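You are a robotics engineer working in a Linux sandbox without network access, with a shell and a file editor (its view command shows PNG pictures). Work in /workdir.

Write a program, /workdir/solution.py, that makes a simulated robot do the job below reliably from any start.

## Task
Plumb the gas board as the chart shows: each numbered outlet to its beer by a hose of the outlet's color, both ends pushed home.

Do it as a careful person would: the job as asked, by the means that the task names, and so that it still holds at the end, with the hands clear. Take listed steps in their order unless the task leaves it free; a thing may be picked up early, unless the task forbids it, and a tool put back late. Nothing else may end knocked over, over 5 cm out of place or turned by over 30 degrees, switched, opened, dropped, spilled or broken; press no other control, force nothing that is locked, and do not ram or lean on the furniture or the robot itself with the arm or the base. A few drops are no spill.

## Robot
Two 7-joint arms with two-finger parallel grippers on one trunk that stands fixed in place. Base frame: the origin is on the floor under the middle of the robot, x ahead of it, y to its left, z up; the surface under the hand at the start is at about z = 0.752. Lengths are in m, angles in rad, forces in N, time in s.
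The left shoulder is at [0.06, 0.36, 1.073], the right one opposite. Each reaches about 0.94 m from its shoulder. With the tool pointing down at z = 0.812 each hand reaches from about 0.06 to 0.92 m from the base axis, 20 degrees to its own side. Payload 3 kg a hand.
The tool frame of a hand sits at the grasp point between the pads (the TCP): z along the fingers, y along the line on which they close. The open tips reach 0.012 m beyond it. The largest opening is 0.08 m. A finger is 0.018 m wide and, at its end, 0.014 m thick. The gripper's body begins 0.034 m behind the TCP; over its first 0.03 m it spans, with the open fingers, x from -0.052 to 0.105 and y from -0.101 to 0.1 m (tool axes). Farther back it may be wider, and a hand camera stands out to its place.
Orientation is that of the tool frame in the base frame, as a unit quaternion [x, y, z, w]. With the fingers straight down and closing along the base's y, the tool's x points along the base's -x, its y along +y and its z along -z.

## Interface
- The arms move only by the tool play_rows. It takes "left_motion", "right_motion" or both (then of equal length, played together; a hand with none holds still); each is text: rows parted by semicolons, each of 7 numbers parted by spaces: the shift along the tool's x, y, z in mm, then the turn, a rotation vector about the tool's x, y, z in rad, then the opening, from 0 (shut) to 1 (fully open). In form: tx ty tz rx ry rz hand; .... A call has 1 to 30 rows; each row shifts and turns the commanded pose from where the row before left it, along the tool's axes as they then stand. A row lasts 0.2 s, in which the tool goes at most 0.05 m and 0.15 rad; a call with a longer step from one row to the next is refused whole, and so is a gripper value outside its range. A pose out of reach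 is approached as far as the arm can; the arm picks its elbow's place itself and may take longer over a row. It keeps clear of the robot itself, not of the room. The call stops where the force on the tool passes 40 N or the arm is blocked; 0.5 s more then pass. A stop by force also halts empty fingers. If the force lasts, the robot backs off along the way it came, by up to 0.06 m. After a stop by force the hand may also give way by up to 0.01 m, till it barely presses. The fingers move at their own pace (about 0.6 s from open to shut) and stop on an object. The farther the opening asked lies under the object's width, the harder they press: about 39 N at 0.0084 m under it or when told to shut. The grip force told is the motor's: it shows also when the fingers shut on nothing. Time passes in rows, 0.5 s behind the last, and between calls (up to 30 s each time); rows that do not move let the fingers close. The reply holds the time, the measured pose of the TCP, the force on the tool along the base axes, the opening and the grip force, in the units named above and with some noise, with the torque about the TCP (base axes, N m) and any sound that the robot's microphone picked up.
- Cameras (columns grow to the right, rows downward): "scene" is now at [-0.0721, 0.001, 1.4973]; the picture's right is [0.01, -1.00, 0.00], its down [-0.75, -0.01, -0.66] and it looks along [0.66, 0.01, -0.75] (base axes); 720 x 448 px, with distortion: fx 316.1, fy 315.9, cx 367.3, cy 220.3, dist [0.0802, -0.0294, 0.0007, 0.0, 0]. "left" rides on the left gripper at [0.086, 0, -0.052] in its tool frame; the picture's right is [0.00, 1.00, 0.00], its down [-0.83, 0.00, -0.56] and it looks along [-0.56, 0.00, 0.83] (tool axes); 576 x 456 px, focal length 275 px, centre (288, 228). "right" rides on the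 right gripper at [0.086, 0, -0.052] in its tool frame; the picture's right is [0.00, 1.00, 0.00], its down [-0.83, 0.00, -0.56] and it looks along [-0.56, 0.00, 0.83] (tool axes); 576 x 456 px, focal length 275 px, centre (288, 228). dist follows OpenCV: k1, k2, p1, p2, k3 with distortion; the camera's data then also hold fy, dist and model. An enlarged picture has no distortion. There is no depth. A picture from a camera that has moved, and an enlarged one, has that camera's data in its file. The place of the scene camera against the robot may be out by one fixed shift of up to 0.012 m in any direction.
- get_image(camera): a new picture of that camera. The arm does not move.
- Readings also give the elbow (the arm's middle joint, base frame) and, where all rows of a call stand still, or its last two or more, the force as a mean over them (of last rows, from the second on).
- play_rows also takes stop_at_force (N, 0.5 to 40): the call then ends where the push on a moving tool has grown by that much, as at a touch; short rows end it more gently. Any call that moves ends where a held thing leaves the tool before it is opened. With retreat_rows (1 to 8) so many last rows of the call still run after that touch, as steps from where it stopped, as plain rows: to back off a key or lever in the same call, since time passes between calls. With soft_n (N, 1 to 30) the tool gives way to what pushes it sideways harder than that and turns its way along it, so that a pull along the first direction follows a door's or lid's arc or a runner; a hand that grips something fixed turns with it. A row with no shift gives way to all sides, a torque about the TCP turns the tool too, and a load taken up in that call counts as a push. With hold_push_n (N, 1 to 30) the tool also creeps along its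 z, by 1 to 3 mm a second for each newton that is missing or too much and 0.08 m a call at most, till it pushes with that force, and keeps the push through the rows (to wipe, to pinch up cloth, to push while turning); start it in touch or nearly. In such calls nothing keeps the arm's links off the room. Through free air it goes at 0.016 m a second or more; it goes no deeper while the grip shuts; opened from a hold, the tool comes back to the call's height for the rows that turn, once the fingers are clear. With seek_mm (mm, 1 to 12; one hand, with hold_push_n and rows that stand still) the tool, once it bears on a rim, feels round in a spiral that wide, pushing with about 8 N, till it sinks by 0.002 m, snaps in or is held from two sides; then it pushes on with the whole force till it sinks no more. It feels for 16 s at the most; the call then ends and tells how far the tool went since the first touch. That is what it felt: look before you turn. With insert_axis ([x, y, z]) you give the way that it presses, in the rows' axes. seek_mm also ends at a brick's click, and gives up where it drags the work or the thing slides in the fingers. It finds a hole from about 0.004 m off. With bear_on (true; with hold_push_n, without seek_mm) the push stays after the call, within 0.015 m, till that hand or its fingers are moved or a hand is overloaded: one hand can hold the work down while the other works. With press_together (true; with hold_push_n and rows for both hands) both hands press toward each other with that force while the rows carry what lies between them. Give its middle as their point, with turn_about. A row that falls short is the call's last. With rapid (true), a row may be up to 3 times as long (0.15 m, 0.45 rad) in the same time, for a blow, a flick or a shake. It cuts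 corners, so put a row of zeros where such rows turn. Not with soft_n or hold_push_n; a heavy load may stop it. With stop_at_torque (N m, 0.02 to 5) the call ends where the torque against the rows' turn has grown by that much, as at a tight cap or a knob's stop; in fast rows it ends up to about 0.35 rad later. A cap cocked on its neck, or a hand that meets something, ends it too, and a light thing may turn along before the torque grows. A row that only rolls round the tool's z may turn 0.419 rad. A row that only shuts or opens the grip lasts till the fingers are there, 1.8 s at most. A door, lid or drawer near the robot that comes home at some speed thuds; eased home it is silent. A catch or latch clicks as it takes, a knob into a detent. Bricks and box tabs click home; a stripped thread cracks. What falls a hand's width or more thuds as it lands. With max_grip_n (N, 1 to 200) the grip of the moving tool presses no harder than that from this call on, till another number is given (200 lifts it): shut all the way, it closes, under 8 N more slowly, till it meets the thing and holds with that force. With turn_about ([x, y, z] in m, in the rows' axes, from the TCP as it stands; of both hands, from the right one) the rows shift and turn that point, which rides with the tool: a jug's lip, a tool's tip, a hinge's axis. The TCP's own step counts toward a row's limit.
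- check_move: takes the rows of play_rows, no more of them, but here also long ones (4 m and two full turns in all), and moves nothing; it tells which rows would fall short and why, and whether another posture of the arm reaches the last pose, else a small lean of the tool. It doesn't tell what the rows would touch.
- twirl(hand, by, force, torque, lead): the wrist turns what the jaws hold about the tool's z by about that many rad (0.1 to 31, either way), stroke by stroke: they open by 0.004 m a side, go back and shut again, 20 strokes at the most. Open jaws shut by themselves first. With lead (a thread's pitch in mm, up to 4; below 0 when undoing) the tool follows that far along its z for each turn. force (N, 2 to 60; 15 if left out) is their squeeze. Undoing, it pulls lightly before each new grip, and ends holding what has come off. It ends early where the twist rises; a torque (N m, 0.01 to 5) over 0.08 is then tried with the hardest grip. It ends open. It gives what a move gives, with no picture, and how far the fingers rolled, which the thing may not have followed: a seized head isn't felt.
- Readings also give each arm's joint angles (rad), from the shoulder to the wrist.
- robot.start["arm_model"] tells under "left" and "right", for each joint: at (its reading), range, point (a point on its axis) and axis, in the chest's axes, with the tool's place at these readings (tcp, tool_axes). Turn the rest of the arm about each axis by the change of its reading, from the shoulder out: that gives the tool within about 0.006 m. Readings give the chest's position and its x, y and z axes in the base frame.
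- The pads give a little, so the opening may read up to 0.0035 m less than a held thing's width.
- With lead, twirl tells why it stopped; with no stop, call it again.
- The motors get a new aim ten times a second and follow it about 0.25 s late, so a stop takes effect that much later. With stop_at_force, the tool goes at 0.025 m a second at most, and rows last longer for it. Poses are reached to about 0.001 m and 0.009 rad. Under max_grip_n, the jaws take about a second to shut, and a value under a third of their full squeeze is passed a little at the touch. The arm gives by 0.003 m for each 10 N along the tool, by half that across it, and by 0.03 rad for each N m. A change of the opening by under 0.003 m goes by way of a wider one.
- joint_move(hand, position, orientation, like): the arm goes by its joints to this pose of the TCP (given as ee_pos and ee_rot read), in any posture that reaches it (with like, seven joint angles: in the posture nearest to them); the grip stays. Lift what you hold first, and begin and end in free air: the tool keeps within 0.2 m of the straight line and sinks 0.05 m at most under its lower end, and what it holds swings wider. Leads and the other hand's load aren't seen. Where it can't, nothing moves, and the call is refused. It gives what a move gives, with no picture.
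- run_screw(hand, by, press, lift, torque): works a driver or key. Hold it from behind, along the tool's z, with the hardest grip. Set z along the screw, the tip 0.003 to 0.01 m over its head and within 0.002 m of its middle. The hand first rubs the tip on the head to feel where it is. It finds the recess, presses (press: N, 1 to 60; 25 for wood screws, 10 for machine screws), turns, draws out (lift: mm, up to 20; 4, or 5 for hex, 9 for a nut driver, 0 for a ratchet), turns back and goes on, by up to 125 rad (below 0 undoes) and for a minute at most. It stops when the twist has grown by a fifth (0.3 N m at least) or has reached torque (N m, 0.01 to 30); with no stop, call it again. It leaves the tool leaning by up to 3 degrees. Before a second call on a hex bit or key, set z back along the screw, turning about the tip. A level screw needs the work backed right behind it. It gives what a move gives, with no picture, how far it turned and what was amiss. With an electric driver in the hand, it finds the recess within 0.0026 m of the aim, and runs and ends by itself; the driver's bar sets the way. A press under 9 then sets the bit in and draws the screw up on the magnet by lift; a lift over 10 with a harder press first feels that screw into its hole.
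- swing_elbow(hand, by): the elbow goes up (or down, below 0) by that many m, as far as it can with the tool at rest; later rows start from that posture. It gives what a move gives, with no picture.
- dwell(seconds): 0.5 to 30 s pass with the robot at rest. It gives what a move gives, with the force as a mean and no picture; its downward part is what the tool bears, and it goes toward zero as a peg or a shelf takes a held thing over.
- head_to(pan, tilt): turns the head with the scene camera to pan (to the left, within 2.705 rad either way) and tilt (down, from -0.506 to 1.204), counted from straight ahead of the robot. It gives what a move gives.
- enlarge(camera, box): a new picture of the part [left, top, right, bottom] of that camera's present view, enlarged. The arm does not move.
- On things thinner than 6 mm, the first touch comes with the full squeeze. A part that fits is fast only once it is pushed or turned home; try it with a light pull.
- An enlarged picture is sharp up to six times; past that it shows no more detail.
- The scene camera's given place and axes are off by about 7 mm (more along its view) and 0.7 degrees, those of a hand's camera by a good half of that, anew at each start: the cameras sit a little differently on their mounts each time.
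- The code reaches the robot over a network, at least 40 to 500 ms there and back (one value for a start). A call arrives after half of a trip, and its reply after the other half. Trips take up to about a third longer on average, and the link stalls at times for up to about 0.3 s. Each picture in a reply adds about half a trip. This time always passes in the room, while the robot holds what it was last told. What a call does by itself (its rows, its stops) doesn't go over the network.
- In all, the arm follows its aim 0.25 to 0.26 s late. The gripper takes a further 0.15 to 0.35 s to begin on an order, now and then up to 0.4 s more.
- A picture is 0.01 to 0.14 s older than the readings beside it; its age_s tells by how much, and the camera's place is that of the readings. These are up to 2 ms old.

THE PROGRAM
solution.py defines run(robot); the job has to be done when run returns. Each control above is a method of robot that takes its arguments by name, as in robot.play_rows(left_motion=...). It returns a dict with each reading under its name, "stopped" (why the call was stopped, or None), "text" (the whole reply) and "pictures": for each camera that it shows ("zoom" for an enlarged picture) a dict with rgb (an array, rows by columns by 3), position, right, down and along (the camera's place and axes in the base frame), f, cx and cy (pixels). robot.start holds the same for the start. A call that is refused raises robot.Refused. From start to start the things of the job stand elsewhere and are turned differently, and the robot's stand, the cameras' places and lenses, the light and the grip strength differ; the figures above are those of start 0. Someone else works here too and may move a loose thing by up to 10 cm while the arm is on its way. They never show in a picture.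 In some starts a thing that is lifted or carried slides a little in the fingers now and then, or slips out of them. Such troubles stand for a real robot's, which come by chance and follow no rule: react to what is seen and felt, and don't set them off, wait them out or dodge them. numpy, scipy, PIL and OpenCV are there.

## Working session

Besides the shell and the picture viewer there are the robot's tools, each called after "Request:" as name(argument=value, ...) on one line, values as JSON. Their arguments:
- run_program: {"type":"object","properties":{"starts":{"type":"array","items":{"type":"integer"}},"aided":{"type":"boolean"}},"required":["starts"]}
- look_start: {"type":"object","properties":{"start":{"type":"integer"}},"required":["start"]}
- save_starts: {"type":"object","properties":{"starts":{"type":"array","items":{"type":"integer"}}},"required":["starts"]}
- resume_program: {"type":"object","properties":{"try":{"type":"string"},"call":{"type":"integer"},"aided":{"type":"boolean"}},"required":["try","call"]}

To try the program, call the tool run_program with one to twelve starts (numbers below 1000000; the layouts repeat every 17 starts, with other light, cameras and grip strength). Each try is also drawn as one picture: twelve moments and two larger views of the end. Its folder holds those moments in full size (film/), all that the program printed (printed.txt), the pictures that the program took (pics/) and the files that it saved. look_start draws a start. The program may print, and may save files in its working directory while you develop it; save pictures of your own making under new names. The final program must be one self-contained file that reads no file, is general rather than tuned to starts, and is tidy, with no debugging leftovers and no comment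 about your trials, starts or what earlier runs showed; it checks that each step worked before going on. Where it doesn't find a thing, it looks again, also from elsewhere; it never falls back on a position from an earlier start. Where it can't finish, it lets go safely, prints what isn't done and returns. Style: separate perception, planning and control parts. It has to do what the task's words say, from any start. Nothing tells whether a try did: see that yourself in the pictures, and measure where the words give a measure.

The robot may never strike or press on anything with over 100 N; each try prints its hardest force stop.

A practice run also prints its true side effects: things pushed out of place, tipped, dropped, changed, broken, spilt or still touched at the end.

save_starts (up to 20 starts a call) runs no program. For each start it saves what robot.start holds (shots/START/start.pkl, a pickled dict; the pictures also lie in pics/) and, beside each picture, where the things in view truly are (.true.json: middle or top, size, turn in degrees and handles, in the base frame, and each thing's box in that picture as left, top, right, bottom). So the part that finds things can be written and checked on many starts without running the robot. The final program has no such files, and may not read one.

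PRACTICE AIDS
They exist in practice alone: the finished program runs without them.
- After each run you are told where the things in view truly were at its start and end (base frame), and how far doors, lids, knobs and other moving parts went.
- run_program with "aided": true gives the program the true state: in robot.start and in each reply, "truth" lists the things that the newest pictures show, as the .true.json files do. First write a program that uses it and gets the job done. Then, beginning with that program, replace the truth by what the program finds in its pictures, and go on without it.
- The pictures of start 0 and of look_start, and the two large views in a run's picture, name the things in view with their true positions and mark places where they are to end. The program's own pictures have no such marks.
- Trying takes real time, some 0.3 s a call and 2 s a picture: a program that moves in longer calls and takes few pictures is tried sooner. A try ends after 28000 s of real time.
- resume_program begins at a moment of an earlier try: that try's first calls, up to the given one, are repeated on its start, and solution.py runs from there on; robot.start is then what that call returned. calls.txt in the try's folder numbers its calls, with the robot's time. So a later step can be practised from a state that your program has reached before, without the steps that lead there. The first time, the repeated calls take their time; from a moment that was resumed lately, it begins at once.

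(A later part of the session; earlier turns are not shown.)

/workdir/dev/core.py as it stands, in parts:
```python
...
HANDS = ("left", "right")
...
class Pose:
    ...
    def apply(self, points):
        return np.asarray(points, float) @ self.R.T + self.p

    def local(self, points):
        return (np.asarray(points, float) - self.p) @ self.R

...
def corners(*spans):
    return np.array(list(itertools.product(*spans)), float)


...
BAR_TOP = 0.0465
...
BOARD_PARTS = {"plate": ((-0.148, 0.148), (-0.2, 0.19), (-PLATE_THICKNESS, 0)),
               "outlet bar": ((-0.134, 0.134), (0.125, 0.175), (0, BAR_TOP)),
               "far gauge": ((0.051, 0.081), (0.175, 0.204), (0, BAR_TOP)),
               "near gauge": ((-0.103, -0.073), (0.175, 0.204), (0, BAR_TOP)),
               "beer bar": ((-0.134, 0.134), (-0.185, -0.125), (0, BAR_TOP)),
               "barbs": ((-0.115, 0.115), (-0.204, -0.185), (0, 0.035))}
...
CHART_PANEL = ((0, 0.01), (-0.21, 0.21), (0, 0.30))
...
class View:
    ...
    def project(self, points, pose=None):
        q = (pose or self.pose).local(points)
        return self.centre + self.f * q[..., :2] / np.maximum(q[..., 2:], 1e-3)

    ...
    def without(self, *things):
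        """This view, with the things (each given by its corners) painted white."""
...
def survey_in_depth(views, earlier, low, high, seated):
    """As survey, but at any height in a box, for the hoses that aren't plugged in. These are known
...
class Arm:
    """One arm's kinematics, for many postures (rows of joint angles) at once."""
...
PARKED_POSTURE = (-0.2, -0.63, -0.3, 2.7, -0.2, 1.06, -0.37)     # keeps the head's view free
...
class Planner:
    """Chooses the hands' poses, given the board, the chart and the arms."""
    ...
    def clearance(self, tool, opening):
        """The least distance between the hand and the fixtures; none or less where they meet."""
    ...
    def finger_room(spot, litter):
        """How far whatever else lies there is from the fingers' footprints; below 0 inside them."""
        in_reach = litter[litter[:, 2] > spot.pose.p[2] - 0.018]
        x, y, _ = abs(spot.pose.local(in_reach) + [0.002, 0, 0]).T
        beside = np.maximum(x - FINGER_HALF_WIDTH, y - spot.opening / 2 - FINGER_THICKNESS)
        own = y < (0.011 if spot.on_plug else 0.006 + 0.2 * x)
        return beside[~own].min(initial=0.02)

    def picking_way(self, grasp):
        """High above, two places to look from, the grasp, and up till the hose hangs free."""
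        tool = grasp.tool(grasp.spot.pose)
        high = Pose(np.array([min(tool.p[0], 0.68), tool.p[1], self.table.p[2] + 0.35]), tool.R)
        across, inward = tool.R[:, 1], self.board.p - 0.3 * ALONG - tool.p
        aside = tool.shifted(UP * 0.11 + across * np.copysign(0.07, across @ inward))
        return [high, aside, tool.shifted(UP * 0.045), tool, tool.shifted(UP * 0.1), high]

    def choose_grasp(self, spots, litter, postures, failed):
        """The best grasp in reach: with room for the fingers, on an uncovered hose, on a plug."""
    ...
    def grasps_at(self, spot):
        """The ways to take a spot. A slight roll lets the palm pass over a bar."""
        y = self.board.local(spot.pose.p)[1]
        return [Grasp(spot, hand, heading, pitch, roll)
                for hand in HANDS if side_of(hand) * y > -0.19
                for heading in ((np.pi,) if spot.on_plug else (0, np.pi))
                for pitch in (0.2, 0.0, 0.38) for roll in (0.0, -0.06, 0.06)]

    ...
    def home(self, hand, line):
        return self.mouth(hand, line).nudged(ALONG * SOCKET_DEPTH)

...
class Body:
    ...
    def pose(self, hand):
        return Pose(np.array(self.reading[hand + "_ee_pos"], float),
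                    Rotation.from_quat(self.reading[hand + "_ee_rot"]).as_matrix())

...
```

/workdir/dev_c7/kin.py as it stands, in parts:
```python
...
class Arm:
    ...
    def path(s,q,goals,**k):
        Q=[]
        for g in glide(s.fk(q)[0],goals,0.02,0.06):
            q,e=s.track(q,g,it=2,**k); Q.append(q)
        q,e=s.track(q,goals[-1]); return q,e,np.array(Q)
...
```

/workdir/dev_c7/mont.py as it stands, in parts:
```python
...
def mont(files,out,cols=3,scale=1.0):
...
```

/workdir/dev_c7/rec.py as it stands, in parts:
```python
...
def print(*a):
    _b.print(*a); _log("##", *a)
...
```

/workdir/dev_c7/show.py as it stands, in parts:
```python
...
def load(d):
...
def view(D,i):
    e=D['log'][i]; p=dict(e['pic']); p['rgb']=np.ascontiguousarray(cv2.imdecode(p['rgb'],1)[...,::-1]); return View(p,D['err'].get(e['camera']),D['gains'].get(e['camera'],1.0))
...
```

```bash
cd /workdir && cat dev/p8_job.py
```

```text
# ----------------------------------------------------------------------------------------------
# The job
# ----------------------------------------------------------------------------------------------

class Job:
    """Does one step at a time, chosen by what the hands hold and which plugs are home."""

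    STEPS_PER_PLUG = 24              # so many steps without a further plug home end the job
    SEATED = 0.0045                  # a plug that is home seems to stand out by less than this

    def __init__(self, robot):
        self.body = Body(robot)
        self.plan = None
        self.lines = []
        self.done = False
        self.line = None             # the line being made
        self.held = {}               # by hand: the plug in the tool frame, or None for another hold
        self.setbacks = 0            # in a row
        self.failed = []             # places where picking failed
        self.tidy_view = None        # of the board, from when no hose was astray
        self.mended = Counter()      # by line and hand: tries to take a plug out again
        self.outlooks = itertools.cycle((1.2, 0.5, 0.85))     # headings for looks at the board

    def run(self):
        try:
            self.get_bearings()
            self.make_lines()
        except Setback as setback:
            print("Can't go on:", setback)
        finally:
            self.finish()

    def make_lines(self):
        most_home, steps_left = 0, self.STEPS_PER_PLUG
        while steps_left and not self.done:
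            try:
                self.next_step()
                self.setbacks = 0
            except Setback as setback:
                print("Setback:", setback)
                self.setbacks += 1
            home = sum(len(line.seated) for line in self.lines)
            steps_left = self.STEPS_PER_PLUG if home > most_home else steps_left - 1
            most_home = max(most_home, home)

    def next_step(self):
        self.feel_holds()
        hands = list(self.held)      # the older hold comes first
        if not hands:
            self.take_up_work()
        elif len(hands) == 2:
            unfit = [hand for hand in hands if not self.can_push(hand)]
            if unfit or self.setbacks:
                self.let_end_hang((unfit + hands)[0])
            else:
                self.plug_in_first(hands[0])
        elif not self.line.seated and self.setbacks < 4:
            self.take_free_plug(other(hands[0]))
        elif self.line.seated and self.setbacks < 2 and fit_for_pushing(self.held[hands[0]]):
            self.plug_in_second(hands[0])
        else:
            self.lay_down(hands[0])

    def take_up_work(self):
        """With empty hands: mend a line that isn't right, or else begin the next one."""
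        for hand in sorted(HANDS, key=lambda hand: -self.body.pose(hand).p[2]):
            self.shed(hand)
            self.body.park(hand)
        if not self.hose_astray():
            self.tidy_view = self.look_round_board()
        standing = self.check_sockets()
        for (line, hand), out in standing.items():
            if len(line.seated) == 1 or out > self.SEATED and self.mended[line, hand] < 2:
                self.mended[line, hand] += 1
                return self.unplug(hand, line, out)
        if self.open_lines():
            return self.fetch_hose()
        self.done = True

    def shed(self, hand):
        """A hand that points sideways may have caught a falling hose: tip it over the board."""
        if self.body.pose(hand).R[2, 2] > -0.5:
            self.body.grip[hand] = WIDEST
            self.body.try_move({hand: [self.plan.shedding(hand)]}, rest=5)

    def open_lines(self):
        return [line for line in self.lines if len(line.seated) < 2]

    def hose_astray(self):
        """Whether the hose that was taken last didn't get plugged in."""
        return self.line in self.open_lines()

    def park(self):
        for hand in HANDS:
            self.body.park(hand)

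    # Getting to know the board

    def get_bearings(self):
        """Find the board and the chart, calibrate the cameras, and read the chart."""
        body = self.body
        body.try_move({hand: [PARKED[hand]] for hand in HANDS})
        for pan, tilt, farther in ((0, 0.75, 0), (0.2, 0.9, 0.05), (-0.2, 0.9, 0.025),
                                   (0, 0.6, 0.075)):
            try:
                self.park()
                body.turn_head(pan, tilt)
                board = self.locate_board(farther)
                chart, self.lines = self.study_chart(board)
                self.plan = Planner(body.arms, board, chart)
                return
            except Setback as setback:
                print("Setback:", setback)
        raise Setback("the board and its chart weren't made out")

    def study_chart(self, board):
        """The chart's frame and its lines."""
        view = self.body.look_closely(board.apply(corners((0.2,), (-0.36, 0.36), (-0.02, 0.38))))
        chart = find_chart(view, board)
        lines = chart and read_chart(view, chart, self.look_at_board(board), board)
        if not lines:
            raise Setback("the chart can't be read")
        return chart, lines

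    def look_at_board(self, board):
        return self.body.look_closely(board.apply(corners((-0.16, 0.16), (-0.2, 0.2), (0.05,))))

    def look_round_board(self):
        surroundings = self.plan.board.apply(corners((-0.24, 0.21), (-0.23, 0.23), (0, 0.06)))
        return self.unprinted(self.body.look_closely(surroundings))

    def locate_board(self, farther):
        """The board's frame, from views of all three cameras; their tuning comes with it."""
        body = self.body
        body.tuning = {}
        board = find_board(body.look("scene", (120, 60, 600, 360)))
        if board is None:
            raise Setback("the board isn't in view")
        rough, views = {"scene": board}, {"scene": [self.look_at_board(board)]}
        for hand, side in zip(HANDS, SIDE):
            middle = board.apply([0.06, side * 0.05, BAR_TOP])
            views[hand] = [body.look_from(hand, looking_at(middle, 0.36 + farther, -side * 0.2))]
            board = rough[hand] = find_board(views[hand][0]) or board
            for pose in label_outlooks(board, side, farther):
                views[hand].append(body.look_from(hand, pose))
            body.park(hand)
        board, errors, agreeing = calibrate(views, rough)
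        if agreeing["scene"] < 8 or min(agreeing[hand] for hand in HANDS) < 14:
            raise Setback("the cameras don't agree on the board's place")
        body.tuning = {camera: (errors[camera], white_gains(views[camera][0], board))
                       for camera in views}
        body.overview = body.look("scene")
        return board

    # Checks

    def feel_holds(self):
        """Bring what is known of the holds up to date with the fingers' openings."""
        self.body.wait(0.5)
        for hand in list(self.held):
            if self.body.opening(hand) < 0.002:
                print(f"The hose slipped out of the {hand} hand.")
                del self.held[hand]
                self.body.set_grip(hand, 0.027)
            elif self.body.opening(hand) < 0.011:
                self.held[hand] = None

    def can_push(self, hand):
        return self.plan.can_push(hand, self.line, self.held[hand])

    def check_holds(self):
        if any(self.body.opening(hand) < 0.002 for hand in self.held):
            raise Setback("a hand has lost its hold")

    def measure_hold(self, hand):
        """See how the plug sits between the fingers."""
        if self.held[hand] is not None:
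            view, tool = self.body.look(hand, (173, 243, 403, 425)), self.body.pose(hand)
            self.held[hand] = held_plug(view, tool, self.line.colour, self.held[hand])

    def check_sockets(self):
        """How far each plug that was pushed home stands out; those that have come out are noted."""
        standing = {}
        view = self.look_at_board(self.plan.board)
        for line, hand in itertools.product(self.lines, HANDS):
            if hand not in line.seated:
                continue
            home = self.plan.home(hand, line)
            out = standing_out(view, line.colour, home)
            if out > self.SEATED:
                out = min(out, standing_out(self.look_down(hand, home.p, 0.22), line.colour, home))
            if out > SOCKET_DEPTH:
                print(f"A plug of the hose of outlet {line.number} has come out.")
                line.seated.remove(hand)
            else:
                standing[line, hand] = out
        return standing

    # Finding and taking a hose

    def unprinted(self, view):
        """A view without the chart and the outlets' labels, which have the hoses' colours."""
        labels = self.plan.board.apply(corners(*BOARD_PARTS["outlet bar"][:2], (BAR_TOP,)))
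        return view.without(labels, self.plan.chart.apply(corners(*CHART_PANEL)))

    def spots_on_table(self, views):
        """What views of the table's left and right show: spots on hoses, and litter."""
        found = []
        for view, side in zip(views, SIDE):
            y0, y1 = sorted((side * 0.15, side * 0.62))
            found.append(survey(self.unprinted(view), self.plan.table, (-0.26, y0), (0.32, y1)))
        spots, litter = zip(*found)
        return sum(spots, []), np.vstack(litter)

    def search_from_head(self):
        sides = [self.plan.table.apply(corners((-0.24, 0.28), (side * 0.18, side * 0.52), (0,)))
                 for side in SIDE]
        return self.spots_on_table([self.body.look_closely(side) for side in sides])

    def search_from_hands(self):
        table = self.plan.table
        return self.spots_on_table([self.look_down(hand, table.apply([0, side * 0.33, 0]), 0.38)
                                    for hand, side in zip(HANDS, SIDE)])

    def search_board(self):
        """What lies on the board and close by it. The hands look from other places each time."""
        board, heading = self.plan.board, next(self.outlooks)
        views = [self.look_down(hand, board.p, 0.38, -side * heading, (70, 25, 506, 370))
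                 for hand, side in zip(HANDS, SIDE)]
        views = [*map(self.unprinted, views), self.look_round_board()]
        low, high = board.apply([[-0.23, -0.22, -0.008], [0.2, 0.22, 0.09]])
        seated = [self.plan.home(hand, line) for line in self.lines for hand in line.seated]
        return survey_in_depth(views, self.tidy_view, low, high, seated)

    def look_down(self, hand, target, distance, heading=0.0, box=None):
        """A steep view of a place by a hand's camera; the hand comes back to its parking place."""
        self.body.grip[hand] = WIDEST
        view = self.body.look_from(hand, looking_at(target, distance, heading, 0.3), box)
        self.body.park(hand)
        return view

    def find_grasp(self):
        """A grasp on a hose that is still needed. After a drop, the search begins on the board."""
        needed = {line.colour for line in self.open_lines()}
        searches = [(search, needed) for search in
                    (self.search_from_head, self.search_board, self.search_from_hands)]
        if self.hose_astray() and self.setbacks < 6:
            searches = [(self.search_board, {self.line.colour})] * 2 + searches
        for search, colours in searches:
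            spots, litter = search()
            spots = [spot for spot in spots if spot.colour in colours]
            postures = {hand: self.body.posture(hand) for hand in HANDS}
            grasp = self.plan.choose_grasp(spots, litter, postures, self.failed)
            if grasp:
                return grasp
        raise Setback("no hose that is needed lies where it can be taken")

    def fetch_hose(self):
        """Take a hose where it lies, and lift it."""
        body, grasp = self.body, self.find_grasp()
        hand, spot, way = grasp.hand, grasp.spot, self.plan.picking_way(grasp)
        self.failed.append(spot.pose.p)
        body.grip[hand] = spot.opening
        body.set_out(hand, way)
        place = refit_spot([body.look_from(hand, pose) for pose in way[1:3]], spot)
        if place is None or gap(place, spot.pose)[0] > 0.008:
            raise Setback("the hose isn't where it was seen")
        place = self.plan.grounded(place, spot.on_plug)
        tool = grasp.tool(place)
        body.settle(hand, tool.shifted(UP * 0.022))
        if not body.try_move({hand: [tool.shifted(UP * 0.004)]}, stride=0.003, stop_at_force=5):
            raise Setback("the fingers met something on their way down")
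        body.try_move({hand: [tool]}, stride=0.001, stop_at_force=4)
        body.set_grip(hand, 0)
        if not 0.002 < body.opening(hand) < 0.02:
            body.set_grip(hand, spot.opening)
            raise Setback("the fingers didn't close on the hose")
        on_plug = spot.on_plug and body.opening(hand) > 0.012
        hold = centred(body.pose(hand).inverse() @ place) if on_plug else None
        guard = {"stop_at_force": 12} if self.hose_astray() else {}      # it may be entangled
        if not body.try_move({hand: way[4:]}, stride=0.025, **guard):
            body.try_move({hand: [tool.shifted(UP * 0.02)]}, stride=0.025)
            body.set_grip(hand, spot.opening)
            raise Setback("the hose didn't come up")
        self.failed.pop()
        self.line = next(line for line in self.open_lines() if line.colour == spot.colour)
        self.held[hand] = hold

    def hold_up_for(self, hand):
        """Hold the hose up with the other hand, and bring this one round. Returns about where the
        free plug hangs, and two poses from which to look at it."""
        body, plan, holder = self.body, self.plan, other(hand)
        body.back_off(hand)
        top, near = plan.showing(holder, twist=(0, 0, 0.3, -0.3)[self.setbacks])
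        if gap(body.pose(holder), top)[0] > 0.03:
            body.park(hand)
            body.rise(holder, top.p[2] - 0.1)
        self.measure_hold(holder)
        hold = self.held[holder] if self.can_push(holder) else IDEAL_HOLD
        entry = plan.entry(holder, self.line, hold)
        body.set_out(holder, carrying([top, *plan.hovering(entry), entry], hold))
        self.check_holds()

        way = plan.facing_way(hand, near)
        own_entry = plan.entry(hand, self.line, IDEAL_HOLD)
        onward = plan.waiting(hand, entry, hold) + plan.hovering(own_entry)[1:]
        body.grip[hand] = 0.06
        body.set_out(hand, way + carrying(onward, IDEAL_HOLD))
        if self.setbacks or self.held[holder] is None:
            body.wait(6)             # till the hose swings no more
        return near, way[1:3]

    def take_free_plug(self, hand):
        """Take the plug that hangs down from the other hand."""
        body, plan, holder, colour = self.body, self.plan, other(hand), self.line.colour
        near, outlooks = self.hold_up_for(hand)
        views = [body.look_from(hand, pose) for pose in outlooks]
        self.check_holds()
        plug = hanging_plug(views, colour, near)
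        if plug is None:
            raise Setback("no plug is seen to hang still from the hose")

        def tool_at(plug):
            frame = frame_along(plug.pose.p, plug.pose.R[:, 0], plan.approach(hand))
            return frame.nudged(-IDEAL_HOLD.p)

        body.grip[hand] = 0.04
        body.move({hand: [tool_at(plug).nudged(-UP * back) for back in (0.09, 0.045)]}, rest=1)
        plug = fit_plug([views[-1], body.look(hand)], colour, plug.pose,
                        spread_of(np.eye(3) * 0.002, 0.3, 0.1, 0.1))
        if plug.score < 0.55:
            raise Setback("the hanging plug has moved")
        body.settle(hand, tool_at(plug))
        body.set_grip(hand, 0)
        self.held[hand] = IDEAL_HOLD
        self.measure_hold(hand)
        taken = body.opening(hand) > 0.011 and on_the_pads(self.held[hand])
        if not taken and body.opening(holder) > 0.002:
            del self.held[hand]
            body.set_grip(hand, 0.04)
            raise Setback("the hanging plug wasn't taken well")

    def let_end_hang(self, hand):
        """Give up a hand's hold, high up and aside of the other hand, to take hold anew."""
        body, approach = self.body, self.plan.approach(hand)
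        places = np.array([body.pose(each).p for each in HANDS])
        lift = self.plan.board.p[2] + 0.28 - places[:, 2].min()
        if lift > 0.05:
            shifts = UP * lift / 3, [min(0, 0.66 - places[:, 0].max()), 0, lift]
            body.try_move({each: [body.pose(each).shifted(by) for by in shifts] for each in HANDS})
        here, there = body.pose(hand), body.pose(other(hand))
        if here.p[2] > there.p[2] + 0.09:
            reach = 0.85 * np.linalg.norm(here.p - there.p)
            body.try_move({hand: [Pose(there.p + reach * (0.5 * UP - 0.87 * approach), here.R)]})
        self.check_holds()
        del self.held[hand]
        body.set_grip(hand, 0.06)
        body.step(hand, 0.06 * UP - 0.08 * approach)
        body.park(hand)

    def lay_down(self, hand):
        """Put the hose on the board."""
        body, rest = self.body, self.plan.resting(hand, self.line)
        body.back_off(other(hand))
        body.park(other(hand))
        above = rest.shifted(UP * max(body.pose(hand).p[2] - rest.p[2] - 0.08, 0.03))
        body.try_move({hand: [above]})
        body.try_move({hand: [rest]}, stride=0.005, stop_at_force=6)
        self.let_go(hand, 0.05)

    # Plugging in

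    def plug_in_first(self, hand):
        """Bring both plugs down to the board, and push this hand's home."""
        plan, second, hold = self.plan, other(hand), self.held[hand]
        entry = plan.entry(hand, self.line, hold)
        frames = {hand: plan.hovering(entry), second: plan.waiting(second, entry, hold)}
        self.body.move({each: carrying(frames[each], self.held[each]) for each in HANDS})
        self.check_holds()
        self.measure_hold(second)
        if not fit_for_pushing(self.held[second]):
            raise Setback("the second plug has slid in the fingers")
        self.plug_in(hand, entry)

    def plug_in_second(self, hand):
        entry = self.plan.entry(hand, self.line, self.held[hand])
        self.body.move({hand: carrying(self.plan.hovering(entry)[1:], self.held[hand])})
        self.plug_in(hand, entry)

    def plug_in(self, hand, entry):
        """From just above the mouth: push the plug home and let go. If the tip misses the mouth,
        try lower and higher, since the height is what the camera measures worst."""
        body = self.body
        for height in (0, -0.0045, 0.0045):
            self.check_holds()
            self.measure_hold(hand)
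            if not fit_for_pushing(self.held[hand]):
                raise Setback("the plug has slid in the fingers")
            axis, tool = entry.R[:, 0], entry.nudged(UP * height) @ self.held[hand].inverse()
            body.move({hand: [tool.shifted(-0.011 * axis)]}, stride=0.01)
            body.settle(hand, tool.shifted(-0.006 * axis))
            self.check_holds()
            if body.push_home(hand, axis, 0.006 + SOCKET_DEPTH):
                self.line.seated.add(hand)
                return self.let_go(hand, 0.027)
        raise Setback("the plug didn't latch")

    def unplug(self, hand, line, out):
        """Draw a plug from its socket, to push it in anew; if the hose's other end is loose, lift
        the hose off the board."""
        body, entry = self.body, self.plan.entry(hand, line, IDEAL_HOLD)
        depth = SOCKET_DEPTH - max(out - 0.0015, 0)
        tool = entry.nudged(ALONG * depth) @ IDEAL_HOLD.inverse()
        body.grip[hand] = 0.027
        body.set_out(hand, [tool.shifted(UP * 0.2), tool])
        body.settle(hand, tool.nudged(-UP * 0.03))
        body.move({hand: [tool]}, stride=0.003, stop_at_force=6)
        body.set_grip(hand, 0)
        try:
            if not 0.011 < body.opening(hand) < 0.02:
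                raise Setback("the fingers didn't close on the plug")
            body.draw_out(hand, entry.R[:, 0], depth + 0.014)
        except Setback:
            body.set_grip(hand, 0.027)
            raise
        self.line, self.held[hand] = line, IDEAL_HOLD
        line.seated.remove(hand)
        if not line.seated:
            body.step(hand, 0.3 * UP - 0.05 * entry.R[:, 0], stride=0.012)

    def let_go(self, hand, opening):
        body = self.body
        del self.held[hand]
        body.set_grip(hand, opening)
        clear = body.pose(hand).nudged(-UP * 0.035)
        body.try_move({hand: [clear, clear.shifted([-0.05, side_of(hand) * 0.08, 0.22])]})
        body.park(hand)

    # The end

    def finish(self):
        """Leave the hands empty and clear, and tell how far the job got."""
        for _ in range(3):
            try:
                self.feel_holds()
                if len(self.held) == 2:
                    self.let_end_hang("left")
                for hand in list(self.held):
                    self.lay_down(hand)
                self.park()
                break
            except Setback as setback:
                print("The hands didn't get clear:", setback)
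        if not self.lines:
            print("Not done: no line is plumbed.")
        for line in self.open_lines():
            print(f"Not done: outlet {line.number} has {len(line.seated)} of its two plugs home.")
        if self.done:
            print("All lines are plumbed as the chart shows.")


def run(robot):
    Job(robot).run()
```

```bash
cd /workdir && ls runs/023_start95/ runs/023_start95/film; ls runs/023_start95/pics | sort -n | tail -12; cat tmp/v.py
```

```text
runs/023_start95/:
D.pkl
calls.txt
film
film.png
log.txt
pics
printed.txt
solution.py

runs/023_start95/film:
00_0s.png
01_55s.png
02_108s.png
03_204s.png
04_321s.png
05_498s.png
06_725s.png
07_899s.png
08_1117s.png
09_1463s.png
10_1805s.png
11_2173s.png
1079_zoom.json
1079_zoom.png
1081_zoom.json
1081_zoom.png
1084_zoom.json
1084_zoom.png
1086_zoom.json
1086_zoom.png
1088_left.json
1088_left.png
1091_right.json
1091_right.png
import sys; sys.path.insert(0,'/workdir/dev')
from show import *
ims=[]
for a in sys.argv[3:]:
    r,idx=a.split(':'); D=load(r)
    for i in map(int,idx.split(',')): ims.append(label(view(D,i).rgb,f"{r[4:]} {i} {D['log'][i]['tag'][:22]} {D['log'][i]['camera']}"))
mont(ims,'/workdir/tmp/m.png',int(sys.argv[1]),float(sys.argv[2]))
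```

```bash
cd /workdir && python3 tmp/v.py 2 1.0 023_start95:359,361,363,364
```

```text
(no output)
```

View /workdir/tmp/m.png

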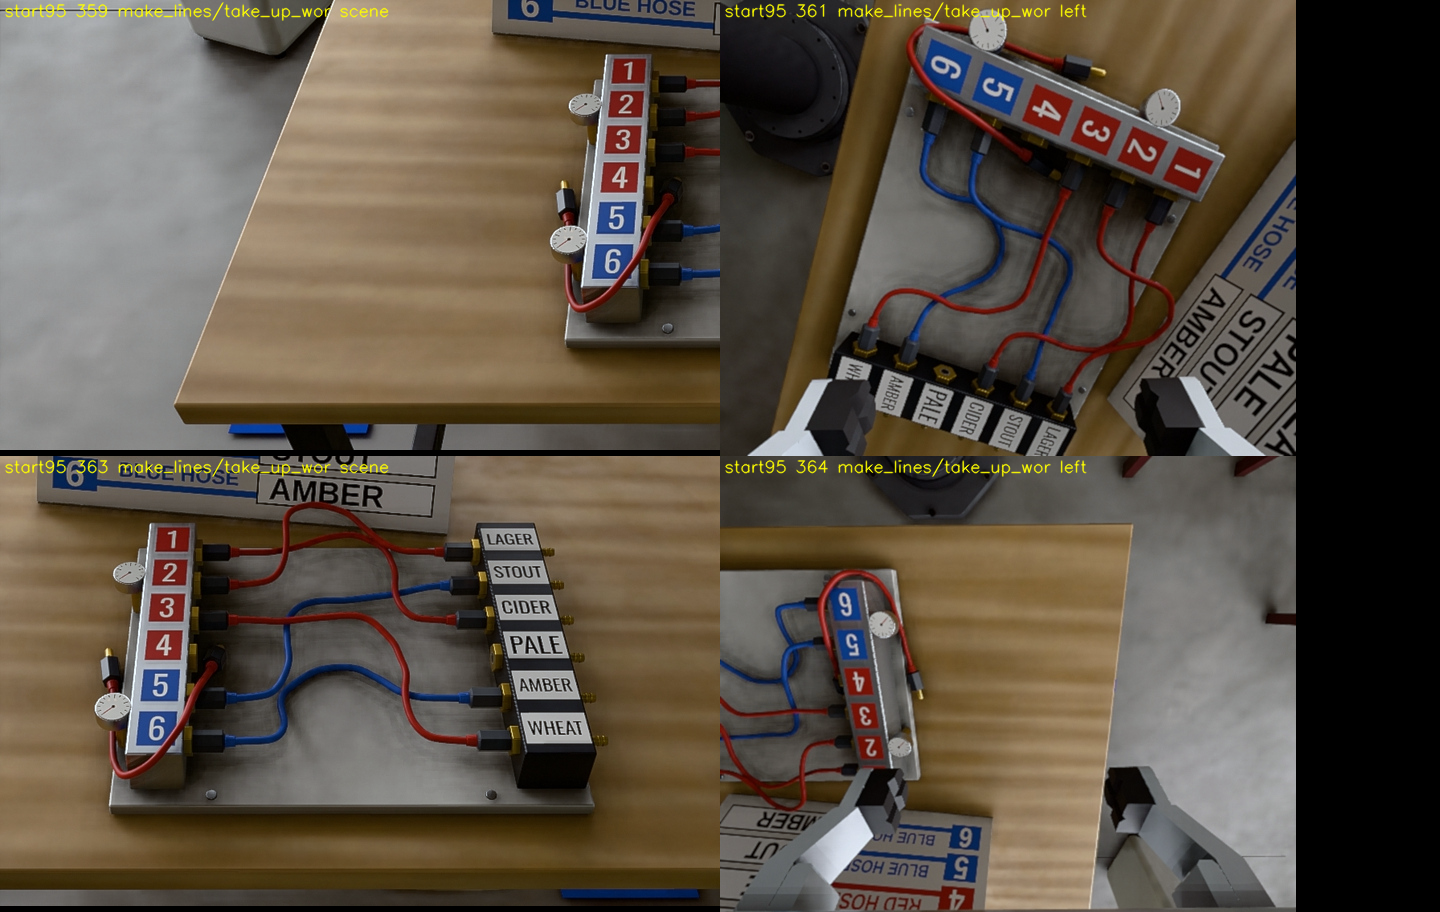

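```bash
cd /workdir && cat tmp/dropeval.py tmp/dropset.py tmp/fresh4.py; cat dev/show.py; cat dev/rec.py
```

```text
import sys,pickle,time; sys.path.insert(0,'/workdir/dev')
from show import *
import core
S=pickle.load(open('/workdir/tmp/dropset.pkl','rb'))
start=pickle.load(open('/workdir/shots/0/start.pkl','rb'))
arms={h:Arm(start,h) for h in HANDS}
def prep(e):
    board=e['board']; plan=Planner(arms,board,e['chart'])
    labels = board.apply(corners(*BOARD_PARTS["outlet bar"][:2], (BAR_TOP,)))
    views=[v.without(labels, e['chart'].apply(corners(*CHART_PANEL))) for v in e['views']]
    low, high = board.apply([[-0.23, -0.25, -0.008], [0.2, 0.25, 0.09]])
    return plan,views,low,high,[h for c,h in e['seated']]
def draw(e,spots,grasp,k):
    ims=[]
    for v in e['views']:
        im=np.ascontiguousarray(v.rgb).copy()
        for s in spots:
            if s.on_plug: draw_plug(v,s.pose,im)
            else: cv2.circle(im,tuple(map(int,v.project(s.pose.p).round())),2,(255,255,0),-1)
        if grasp: cv2.circle(im,tuple(map(int,v.project(grasp.spot.pose.p).round())),9,(0,255,255),2)
        ims.append(label(im,f"{k}"))
    return ims
def evaluate(k,fn):
    e=S[k]; plan,views,low,high,seated=prep(e); t=time.time()
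    spots,litter=fn(views,low,high,seated); t1=time.time()
    g=plan.choose_grasp(spots,litter,{h:np.array(PARKED_POSTURE) for h in HANDS},[])
    def err(p): return min([np.linalg.norm(p.apply([0.0025,0,0])-t['centre']) for t in e['loose']],default=np.nan)*1000
    print(k,e['run'],e['i'],f"{t1-t:.1f}s {time.time()-t1:.1f}s",[(s.colour[0],np.round(s.pose.p,3).tolist(),round(err(s.pose),1)) for s in spots if s.on_plug],len(spots),'GRASP',g and (g.hand,g.spot.on_plug,np.round(g.spot.pose.p,3),round(g.spot.from_end,3),round(plan.finger_room(g.spot,litter),4)),flush=True)
    return draw(e,spots,g,k)
if __name__=='__main__':
    ims=[]
    for k in map(int,sys.argv[1].split(',')): ims+=evaluate(k,survey_in_depth)
    mont(ims,sys.argv[2] if len(sys.argv)>2 else '/workdir/tmp/m.png',3,0.8)
import sys,pickle; sys.path.insert(0,'/workdir/dev')
from show import *
PAIRS=[(0,2,'red'),(1,0,'red'),(2,5,'red'),(3,3,'red'),(4,1,'blue'),(5,4,'blue')]
out=[]
for r in sys.argv[1:]:
    D=load(r); L=D['log']; last=None; n=0
    plan=Planner(None,D['board'],D['chart'])
    for i,e in enumerate(L):
        if 'search_board' in e['tag'] and e['camera']=='scene':
            truth=e['truth'] or []
            key=tuple(tuple(np.round(t['centre'],2)) for t in truth if 'plug' in t['name'])
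            n = n+1 if key==last else 0
            last=key
            if n>=3: continue
            j=max(k for k in range(i) if 'check_sockets/look_at_board' in L[k]['tag'])
            v=view(D,j); seated=[]
            for a,b,c in PAIRS:
                line=type('L',(),dict(sockets=(a,b)))
                homes=[plan.home(h,line) for h in HANDS]
                if all(standing_out(v,c,h)<0.006 for h in homes): seated+=[(c,h) for h in homes]
            loose=[t for t in truth if 'plug' in t['name'] and all(np.linalg.norm(np.array(t['centre'])-plan.home(h,type('L',(),dict(sockets=(a,b)))).p)>0.008 for h in HANDS for a,b,c in PAIRS) and abs(D['board'].local(t['centre'])[1])<0.22]
            out.append(dict(run=r,i=i,n=n,views=[view(D,k) for k in (i-2,i-1,i)],board=D['board'],chart=D['chart'],seated=seated,loose=loose,reading=e['reading']))
            print(len(out)-1,r,i,n,len(seated),[(t['name'][:4],t['centre']) for t in loose],flush=True)
pickle.dump(out,open('tmp/dropset.pkl','wb'))
import sys; sys.path.insert(0,'/workdir/tmp')
from fresh1 import *
for k in map(int,sys.argv[1].split(',')):
    e=S[k]; before=before_of(e); plan,views,low,high,seated=prep(e)
    lo,hi=e['board'].apply([[-0.23, -0.22, -0.008], [0.2, 0.22, 0.09]])
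    sp,li=survey_in_depth(views,before,lo,hi,seated)
    for s in sp:
        gs=plan.grasps_at(s)
        cl=max(min(plan.clearance(p,s.opening) for p in plan.picking_way(g)[3:0:-1]) for g in gs)
        print(k,s.on_plug,np.round(e['board'].local(s.pose.p),3),np.round(s.pose.R[:,0],2),round(plan.finger_room(s,li)*1000,1),round(cl*1000,1))
import sys,pickle; sys.path.insert(0,'/workdir/dev')
from core import *
from mont import mont
np.set_printoptions(precision=4,suppress=True,linewidth=220)
def load(d):
    D=pickle.load(open(f'/workdir/runs/{d}/D.pkl','rb'))
    for k in ('board','chart'):
        if D.get(k) is not None: D[k]=Pose(*D[k])
    if 'gains' not in D:
        D['gains']={}; g={}
        if D.get('board') is not None:
            for cam in ('scene','left','right'):
                i=[k for k,e in enumerate(D['log']) if e['camera']==cam][1 if cam=='scene' else 0]
                g[cam]=white_gains(view(D,i),D['board'])
        D['gains']=g
    return D
def view(D,i):
    e=D['log'][i]; p=dict(e['pic']); p['rgb']=np.ascontiguousarray(cv2.imdecode(p['rgb'],1)[...,::-1]); return View(p,D['err'].get(e['camera']),D['gains'].get(e['camera'],1.0))
def tool(D,i,h):
    r=D['log'][i]['reading']; return Pose(np.array(r[h+'_ee_pos']),Rotation.from_quat(r[h+'_ee_rot']).as_matrix())
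def label(im,t):
    im=np.ascontiguousarray(im).copy(); cv2.putText(im,t,(4,16),0,0.55,(255,255,0),1,cv2.LINE_AA); return im
def draw_plug(v,pose,im=None,col=(0,255,0)):
    im=np.ascontiguousarray(v.rgb).copy() if im is None else im
    e,w=PlugSights(v,pose.p[None],pose.R[None]).edges()
    for seg,ww in zip(e[0],w[0]):
        if ww>0.3:
            a,b=(v.project(pose.apply(seg))*16).round().astype(int)
            cv2.line(im,tuple(map(int,a)),tuple(map(int,b)),col,1,cv2.LINE_AA,4)
    return im
def true_plugs(truth):
    out=[]
    for t in truth or []:
        if 'plug' in t['name']:
            h=np.radians(t['yaw']+90); R=turn(UP*h)@turn([0,np.radians(90-t['tilt']),0])
            out.append(Plug(Pose(np.array(t['centre'])-0.0025*R[:,0],R),t['name'].split()[0],t['tilt']))
    return out
if __name__=='__main__':
    D=load(sys.argv[1]); L=D['log']
    if len(sys.argv)==2:
        print([(i,e['tag'],e['camera']) for i,e in enumerate(L)])
    else:
        idx=[int(a) for a in sys.argv[4:]]
        mont([label(view(D,i).rgb,f"{i} {L[i]['tag'][:30]} {L[i]['camera']}") for i in idx],'/workdir/tmp/m.png',int(sys.argv[2]),float(sys.argv[3]))


# ---- development recorder (not part of the final program) ----
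import pickle as _pickle, sys as _sys, time as _time, builtins as _b
np.set_printoptions(precision=4, suppress=True, linewidth=220)
_LOG = None
def _log(*a):
    _b.print(*a, file=_LOG, flush=True)
def print(*a):
    _b.print(*a); _log("##", *a)
def _where():
    f, names = _sys._getframe(2), []
    while f:
        if f.f_code.co_name not in ("run", "call", "play", "try_move", "next_step", "_run", "w", "f") and f.f_globals is globals():
            names.append(f.f_code.co_name)
        f = f.f_back
    return "/".join(names[::-1])
class _Rec:
    def __init__(s, r): s.r = r; s.start = r.start; s.Refused = r.Refused; s.log = []; s.last = r.start; s.truth = None
    def __getattr__(s, n):
        def f(**k):
            tag = _where()
            try: r = getattr(s.r, n)(**k)
            except s.Refused as e:
                _log("   REFUSED", tag, n, e); raise
            s.n = s.__dict__.get("n", 0) + 1
            if n in ("get_image", "enlarge"):
                p = dict(list(r["pictures"].values())[0]); p["rgb"] = cv2.imencode(".jpg", np.ascontiguousarray(p["rgb"][..., ::-1]), [1, 97, cv2.IMWRITE_JPEG_SAMPLING_FACTOR, cv2.IMWRITE_JPEG_SAMPLING_FACTOR_444])[1]
                s.log.append(dict(tag=tag, camera=k["camera"], pic=p, truth=r.get("truth"), call=s.n, reading={a: b for a, b in s.last.items() if a[:4] in ("left", "righ", "cloc")})); s.truth = r.get("truth")
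                _log(f"{s.n:4d}         {tag} picture {len(s.log) - 1} {k['camera']}")
            elif "clock" in r:
                s.last = r; t = f"{s.n:4d} [{r['clock']:5.1f}] {tag}"
                for h in HANDS:
                    if h + "_motion" in k or k.get("hand") == h:
                        t += f" | {h[0]} {np.round(r[h + '_ee_pos'], 3)} F{np.round(r.get(h + '_mean force', r[h + '_contact_force']), 1)} q{np.round(r[h + '_joint angles'], 1)}"
                t += f" op {r['left_opening'] * 1000:.1f} {r['right_opening'] * 1000:.1f} {r.get('heard', '')}"
                if r.get("stopped"): t += " STOP " + r["stopped"][:100]
                t += "".join(" REACH " + l[:160] for l in r["text"].split("\n") if "reach" in l or "short" in l)
                _log(t)
            return r
        return f
def _spy(name, show):
    g = globals()[name]
    def w(*a, **k):
        t = _time.time(); r = g(*a, **k); _log(f"       {name} {_time.time() - t:.1f}s", show(r, *a)); return r
    globals()[name] = w
def _err(p):
    T = [t for t in (_REC.truth or []) if "plug" in t["name"]]
    if not T: return ""
    c = p.apply([0.0025, 0, 0]); t = min(T, key=lambda t: np.linalg.norm(c - t["centre"]))
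    return f"err {np.round(1000 * (c - t['centre']), 1)} tilt {np.degrees(np.arccos(-p.R[2, 0])):.0f}/{t['tilt']}"
_spy("calibrate", lambda r, *a: (r[0].p, r[2]))
_spy("find_chart", lambda r, *a: r and (r.p, heading_of(r.R[:, 1]) - np.pi / 2))
_spy("read_chart", lambda r, *a: r and [(tuple(map(int, l.sockets)), l.colour) for l in r])
_spy("survey", lambda r, *a: ([(s.colour[0], np.round(s.pose.p[:2], 3).tolist(), int(s.uncovered)) for s in r[0] if s.on_plug], len(r[0])))
_spy("refit_spot", lambda r, v, s: (s.on_plug, r and (r.p - s.pose.p, r.R[:, 0], _err(r))))
_spy("hanging_plug", lambda p, v, c, n: p and (round(p.score, 2), p.pose.p - n, p.pose.R[:, 0], _err(p.pose)))
_spy("held_plug", lambda r, v, t, c, e: r and (np.round(r.p * 1000, 1), round(float(np.degrees(np.arcsin(r.R[2, 0]))), 1), "was", np.round(e.p * 1000, 1), _err(t @ r)))
_spy("seek_plugs", lambda r, v, c, *a: (c, [(round(p.score, 2), np.round(p.pose.p, 3), np.round(p.pose.R[:, 0], 2)) for p in r]))
_spy("standing_out", lambda r, *a: r if r is None else round(1000 * r, 1))
_run = run
def run(robot):
    global _LOG, _REC, _JOB
    _LOG = open("log.txt", "w"); _REC = _Rec(robot); job = _JOB = Job(_REC); t = _time.time()
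    try: job.run()
    finally:
        _log("real time", _time.time() - t); pl = job.plan
        _pickle.dump(dict(log=_REC.log, err={k: v[0] for k, v in job.body.tuning.items()}, gains={k: v[1] for k, v in job.body.tuning.items()}, board=pl and (pl.board.p, pl.board.R), chart=pl and (pl.chart.p, pl.chart.R)), open("D.pkl", "wb"))
```

```bash
cd /workdir && cat > tmp/e95.py <<'EOF'
import sys,pickle; sys.path.insert(0,'/workdir/dev')
from show import *
D=load('023_start95'); L=D['log']
start=pickle.load(open('/workdir/shots/0/start.pkl','rb'))
arms={h:Arm(start,h) for h in HANDS}
board,chart=D['board'],D['chart']; plan=Planner(arms,board,chart)
labels = board.apply(corners(*BOARD_PARTS["outlet bar"][:2], (BAR_TOP,)))
unp=lambda v:v.without(labels, chart.apply(corners(*CHART_PANEL)))
tidy=[i for i,e in enumerate(L) if e['tag'].startswith('make_lines/take_up_work/look_round_board')]
srch=[i for i,e in enumerate(L) if 'search_board' in e['tag'] and e['camera']=='scene']
print(tidy, srch)
PAIRS=[(0,2),(1,0),(2,5),(4,1),(5,4)]
seated=[plan.home(h,type('L',(),dict(sockets=s))) for s in PAIRS for h in HANDS]
lo,hi=board.apply([[-0.23, -0.22, -0.008], [0.2, 0.22, 0.09]])
first=[i for i in srch if i>200][0]
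t=max(i for i in tidy if i<first and i<int(sys.argv[1]))
ims=[]
for i in srch[-3:]:
    views=[unp(view(D,k)) for k in (i-2,i-1,i)]
    sp,li=survey_in_depth(views,unp(view(D,t)),lo,hi,seated)
    for s in sp:
        gs=plan.grasps_at(s)
        cl=max(min(plan.clearance(p,s.opening) for p in plan.picking_way(g)[3:0:-1]) for g in gs)
        print(i,s.colour,s.on_plug,np.round(board.local(s.pose.p),3),np.round(s.pose.R[:,0],2),round(s.from_end,3),round(plan.finger_room(s,li)*1000,1),round(cl*1000,1))
    g=plan.choose_grasp(sp,li,{h:np.array(PARKED_POSTURE) for h in HANDS},[])
    print('GRASP',g and (g.hand,g.spot.on_plug,board.local(g.spot.pose.p)))
    for v in views:
        im=np.ascontiguousarray(v.rgb).copy()
        for s in sp: cv2.circle(im,tuple(map(int,v.project(s.pose.p).round())),2,(255,255,0),-1)
        ims.append(im)
mont(ims,'/workdir/tmp/m.png',3,0.9)
EOF
grep -n "look_round_board\|##" runs/023_start95/log.txt | grep -v search_board | cut -c1-150 | head -40
```

```text
33:  30         make_lines/take_up_work/look_round_board/look_closely/look picture 14 scene
70:## Setback: the hanging plug wasn't taken well
133: 115         make_lines/take_up_work/look_round_board/look_closely/look picture 33 scene
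161:## FORCED DROP left
164:## Setback: no plug is seen to hang still from the hose
166:## The hose slipped out of the left hand.
190:## Setback: the hose isn't where it was seen
300: 252         make_lines/take_up_work/look_round_board/look_closely/look picture 66 scene
337:## FORCED DROP left
344:## The hose slipped out of the left hand.
346:## The hose slipped out of the right hand.
463: 384         make_lines/take_up_work/look_round_board/look_closely/look picture 95 scene
487:## FORCED DROP right
490:## Setback: forced
492:## The hose slipped out of the right hand.
596: 485         make_lines/take_up_work/look_round_board/look_closely/look picture 120 scene
637:## FORCED DROP left
644:## The hose slipped out of the left hand.
646:## The hose slipped out of the right hand.
746: 595         make_lines/take_up_work/look_round_board/look_closely/look picture 150 scene
779:## Setback: no hose that is needed lies where it can be taken
781: 613         make_lines/take_up_work/look_round_board/look_closely/look picture 159 scene
814:## Setback: no hose that is needed lies where it can be taken
816: 631         make_lines/take_up_work/look_round_board/look_closely/look picture 168 scene
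849:## Setback: no hose that is needed lies where it can be taken
851: 649         make_lines/take_up_work/look_round_board/look_closely/look picture 177 scene
884:## Setback: no hose that is needed lies where it can be taken
886: 667         make_lines/take_up_work/look_round_board/look_closely/look picture 186 scene
919:## Setback: no hose that is needed lies where it can be taken
921: 685         make_lines/take_up_work/look_round_board/look_closely/look picture 195 scene
954:## Setback: no hose that is needed lies where it can be taken
956: 703         make_lines/take_up_work/look_round_board/look_closely/look picture 204 scene
989:## Setback: no hose that is needed lies where it can be taken
991: 721         make_lines/take_up_work/look_round_board/look_closely/look picture 213 scene
1024:## Setback: no hose that is needed lies where it can be taken
1026: 739         make_lines/take_up_work/look_round_board/look_closely/look picture 222 scene
1059:## Setback: no hose that is needed lies where it can be taken
1061: 757         make_lines/take_up_work/look_round_board/look_closely/look picture 231 scene
1094:## Setback: no hose that is needed lies where it can be taken
1096: 775         make_lines/take_up_work/look_round_board/look_closely/look picture 240 scene
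```

```bash
cd /workdir && sed -n 596,780p runs/023_start95/log.txt | grep -v "standing_out" | cut -c1-170 | grep "##\|survey\|new_str\|refit\|seek\|picture" | head -80
```

```text
 485         make_lines/take_up_work/look_round_board/look_closely/look picture 120 scene
 486         make_lines/take_up_work/check_sockets/look_at_board/look_closely/look picture 121 scene
 487         make_lines/take_up_work/fetch_hose/find_grasp/search_from_head/look_closely/look picture 122 scene
 488         make_lines/take_up_work/fetch_hose/find_grasp/search_from_head/look_closely/look picture 123 scene
       survey 0.8s ([('r', [0.684, 0.203], 1), ('r', [0.751, 0.191], 1)], 28)
       survey 0.8s ([('r', [0.752, -0.385], 1), ('r', [0.812, -0.352], 1)], 27)
 491         make_lines/take_up_work/fetch_hose/look_from/look picture 124 left
 493         make_lines/take_up_work/fetch_hose/look_from/look picture 125 left
       refit_spot 0.2s (True, (array([-0.0006,  0.0009, -0.0004]), array([-0.156 , -0.9877, -0.0035]), 'err [-0.2  0.3 -0.8] tilt 90/90'))
 500         make_lines/take_free_plug/hold_up_for/_mh2/measure_hold/look picture 126 left
 504         make_lines/take_free_plug/look_from/look picture 127 right
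 506         make_lines/take_free_plug/look_from/look picture 128 right
       seek_plugs 1.5s ('red', [(0.74, array([0.618, 0.005, 0.997]), array([-0.48, -0.14, -0.87]))])
 508         make_lines/take_free_plug/look picture 129 right
## FORCED DROP left
 515         make_lines/take_free_plug/_mh2/measure_hold/look picture 130 right
## The hose slipped out of the left hand.
## The hose slipped out of the right hand.
 523         make_lines/take_up_work/check_sockets/look_at_board/look_closely/look picture 131 scene
 525         make_lines/take_up_work/fetch_hose/find_grasp/search_board/look_down/look_from/look picture 132 left
 528         make_lines/take_up_work/fetch_hose/find_grasp/search_board/look_down/look_from/look picture 133 right
 530         make_lines/take_up_work/fetch_hose/find_grasp/search_board/look_round_board/look_closely/look picture 134 scene
       new_stretches 0.6s ('red', 13)
       new_stretches 0.4s ('blue', 0)
 532         make_lines/take_up_work/fetch_hose/find_grasp/search_board/look_down/look_from/look picture 135 left
 535         make_lines/take_up_work/fetch_hose/find_grasp/search_board/look_down/look_from/look picture 136 right
 537         make_lines/take_up_work/fetch_hose/find_grasp/search_board/look_round_board/look_closely/look picture 137 scene
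       new_stretches 0.4s ('red', 13)
       new_stretches 0.3s ('blue', 0)
 538         make_lines/take_up_work/fetch_hose/find_grasp/search_from_head/look_closely/look picture 138 scene
 539         make_lines/take_up_work/fetch_hose/find_grasp/search_from_head/look_closely/look picture 139 scene
       survey 1.0s ([], 0)
       survey 0.8s ([('r', [0.753, -0.385], 1), ('r', [0.812, -0.352], 1)], 29)
 542         make_lines/take_up_work/fetch_hose/look_from/look picture 140 right
 544         make_lines/take_up_work/fetch_hose/look_from/look picture 141 right
       refit_spot 0.3s (True, (array([ 0.0003,  0.0003, -0.0004]), array([-0.4886,  0.8725, -0.0063]), 'err [-0.4  0.1 -0.9] tilt 90/90'))
 552         make_lines/take_free_plug/hold_up_for/_mh2/measure_hold/look picture 142 right
 556         make_lines/take_free_plug/look_from/look picture 143 left
 558         make_lines/take_free_plug/look_from/look picture 144 left
       seek_plugs 1.5s ('red', [(0.93, array([ 0.62 , -0.007,  0.997]), array([-0.45,  0.15, -0.88]))])
 560         make_lines/take_free_plug/look picture 145 left
 563         make_lines/take_free_plug/_mh2/measure_hold/look picture 146 left
 566         make_lines/plug_in_first/_mh2/measure_hold/look picture 147 left
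 567         make_lines/plug_in_first/plug_in/_mh2/measure_hold/look picture 148 right
 580         make_lines/plug_in_second/plug_in/_mh2/measure_hold/look picture 149 left
 595         make_lines/take_up_work/look_round_board/look_closely/look picture 150 scene
 596         make_lines/take_up_work/check_sockets/look_at_board/look_closely/look picture 151 scene
 597         make_lines/take_up_work/fetch_hose/find_grasp/search_from_head/look_closely/look picture 152 scene
 598         make_lines/take_up_work/fetch_hose/find_grasp/search_from_head/look_closely/look picture 153 scene
       survey 0.5s ([('r', [0.604, 0.122], 0)], 1)
       survey 0.5s ([], 0)
 600         make_lines/take_up_work/fetch_hose/find_grasp/search_board/look_down/look_from/look picture 154 left
 603         make_lines/take_up_work/fetch_hose/find_grasp/search_board/look_down/look_from/look picture 155 right
 605         make_lines/take_up_work/fetch_hose/find_grasp/search_board/look_round_board/look_closely/look picture 156 scene
       new_stretches 1.0s ('red', 0)
       new_stretches 0.4s ('blue', 0)
 607         make_lines/take_up_work/fetch_hose/find_grasp/search_from_hands/look_down/look_from/look picture 157 left
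 610         make_lines/take_up_work/fetch_hose/find_grasp/search_from_hands/look_down/look_from/look picture 158 right
       survey 0.5s ([('r', [0.603, 0.12], 0)], 12)
       survey 0.0s ([], 0)
## Setback: no hose that is needed lies where it can be taken
```

```bash
cd /workdir && sed -i 's/^first=.*$//; s/^t=max.*$/t=120/; s/for i in srch\[-3:\]:/for i in srch[-0:][[k for k,x in enumerate(srch) if x==134][0]:][:2]:/; s/PAIRS=\[(0,2),(1,0),(2,5),(4,1),(5,4)\]/PAIRS=[(0,2),(1,0),(4,1),(5,4)]/' tmp/e95.py && python3 tmp/e95.py
```

```text
[14, 33, 66, 95, 120, 150, 159, 168, 177, 186, 195, 204, 213, 222, 231, 240, 249, 258, 267, 276, 285, 294, 303, 312, 321, 330, 339, 348, 357] [45, 51, 80, 104, 107, 134, 137, 156, 165, 174, 183, 192, 201, 210, 219, 228, 237, 246, 255, 264, 273, 282, 291, 300, 309, 318, 327, 336, 345, 354, 363]
134 red False [-0.035  0.116  0.028] [-0.88  0.41  0.22] 0.032 5.5 0.0
134 red False [-0.029  0.113  0.022] [-0.74  0.28  0.61] 0.024 11.0 0.0
134 red False [-0.044  0.119  0.031] [-0.88  0.41  0.22] 0.042 -0.3 0.0
134 red False [-0.053  0.119  0.04 ] [-0.88  0.2   0.43] 0.054 -7.9 0.0
134 red False [-0.035  0.119  0.019] [-0.88  0.41  0.22] 0.03 -8.6 0.0
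134 red False [-0.023  0.116  0.016] [-0.79  0.06  0.61] 0.018 -8.1 0.0
134 red False [-0.038  0.113  0.037] [-0.74  0.28  0.61] 0.039 -8.7 0.0
134 red False [-0.029  0.11   0.031] [-0.74  0.28  0.61] 0.028 -8.7 0.0
134 red False [-0.02   0.11   0.022] [-0.79  0.06  0.61] 0.015 -8.9 0.0
134 red False [-0.062  0.122  0.043] [-0.79  0.06  0.61] 0.064 -7.2 0.0
134 red False [-0.05   0.125  0.028] [ 0.78 -0.59  0.22] 0.048 -9.0 0.0
134 red False [-0.017  0.11   0.013] [-0.74  0.28  0.61] 0.01 -8.3 0.0
134 red False [-0.044  0.122  0.022] [ 0.6  -0.52  0.61] 0.04 -7.8 0.0
134 red False [-0.029  0.119  0.01 ] [ 0.6  -0.52  0.61] 0.024 -8.3 0.0
GRASP None
137 red False [-0.035  0.116  0.028] [-0.88  0.41  0.22] 0.15 7.4 0.0
137 red False [-0.044  0.119  0.031] [-0.88  0.2   0.43] 0.15 1.5 0.0
137 red False [-0.029  0.116  0.019] [-0.79  0.06  0.61] 0.15 -8.6 0.0
137 red False [-0.053  0.122  0.037] [-0.79  0.06  0.61] 0.15 -7.5 0.0
137 red False [-0.026  0.11   0.025] [-0.81  0.41  0.43] 0.15 -8.5 0.0
137 red False [-0.02   0.113  0.019] [-0.79  0.06  0.61] 0.15 13.0 0.0
137 red False [-0.035  0.113  0.037] [-0.74  0.28  0.61] 0.15 -8.7 0.0
137 red False [-0.041  0.122  0.022] [ 0.78 -0.59  0.22] 0.15 -9.0 0.0
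137 red False [-0.044  0.116  0.04 ] [ 0.6  -0.52  0.61] 0.15 -9.0 0.0
137 red False [-0.05   0.125  0.028] [ 0.78 -0.59  0.22] 0.15 -9.0 0.0
137 red False [-0.023  0.116  0.01 ] [-0.79  0.06  0.61] 0.15 -4.4 0.0
137 red False [-0.062  0.122  0.043] [-0.79  0.06  0.61] 0.15 -7.2 0.0
137 red False [-0.026  0.11   0.034] [ 0.82 -0.39  0.43] 0.15 -8.4 0.0
GRASP None
```

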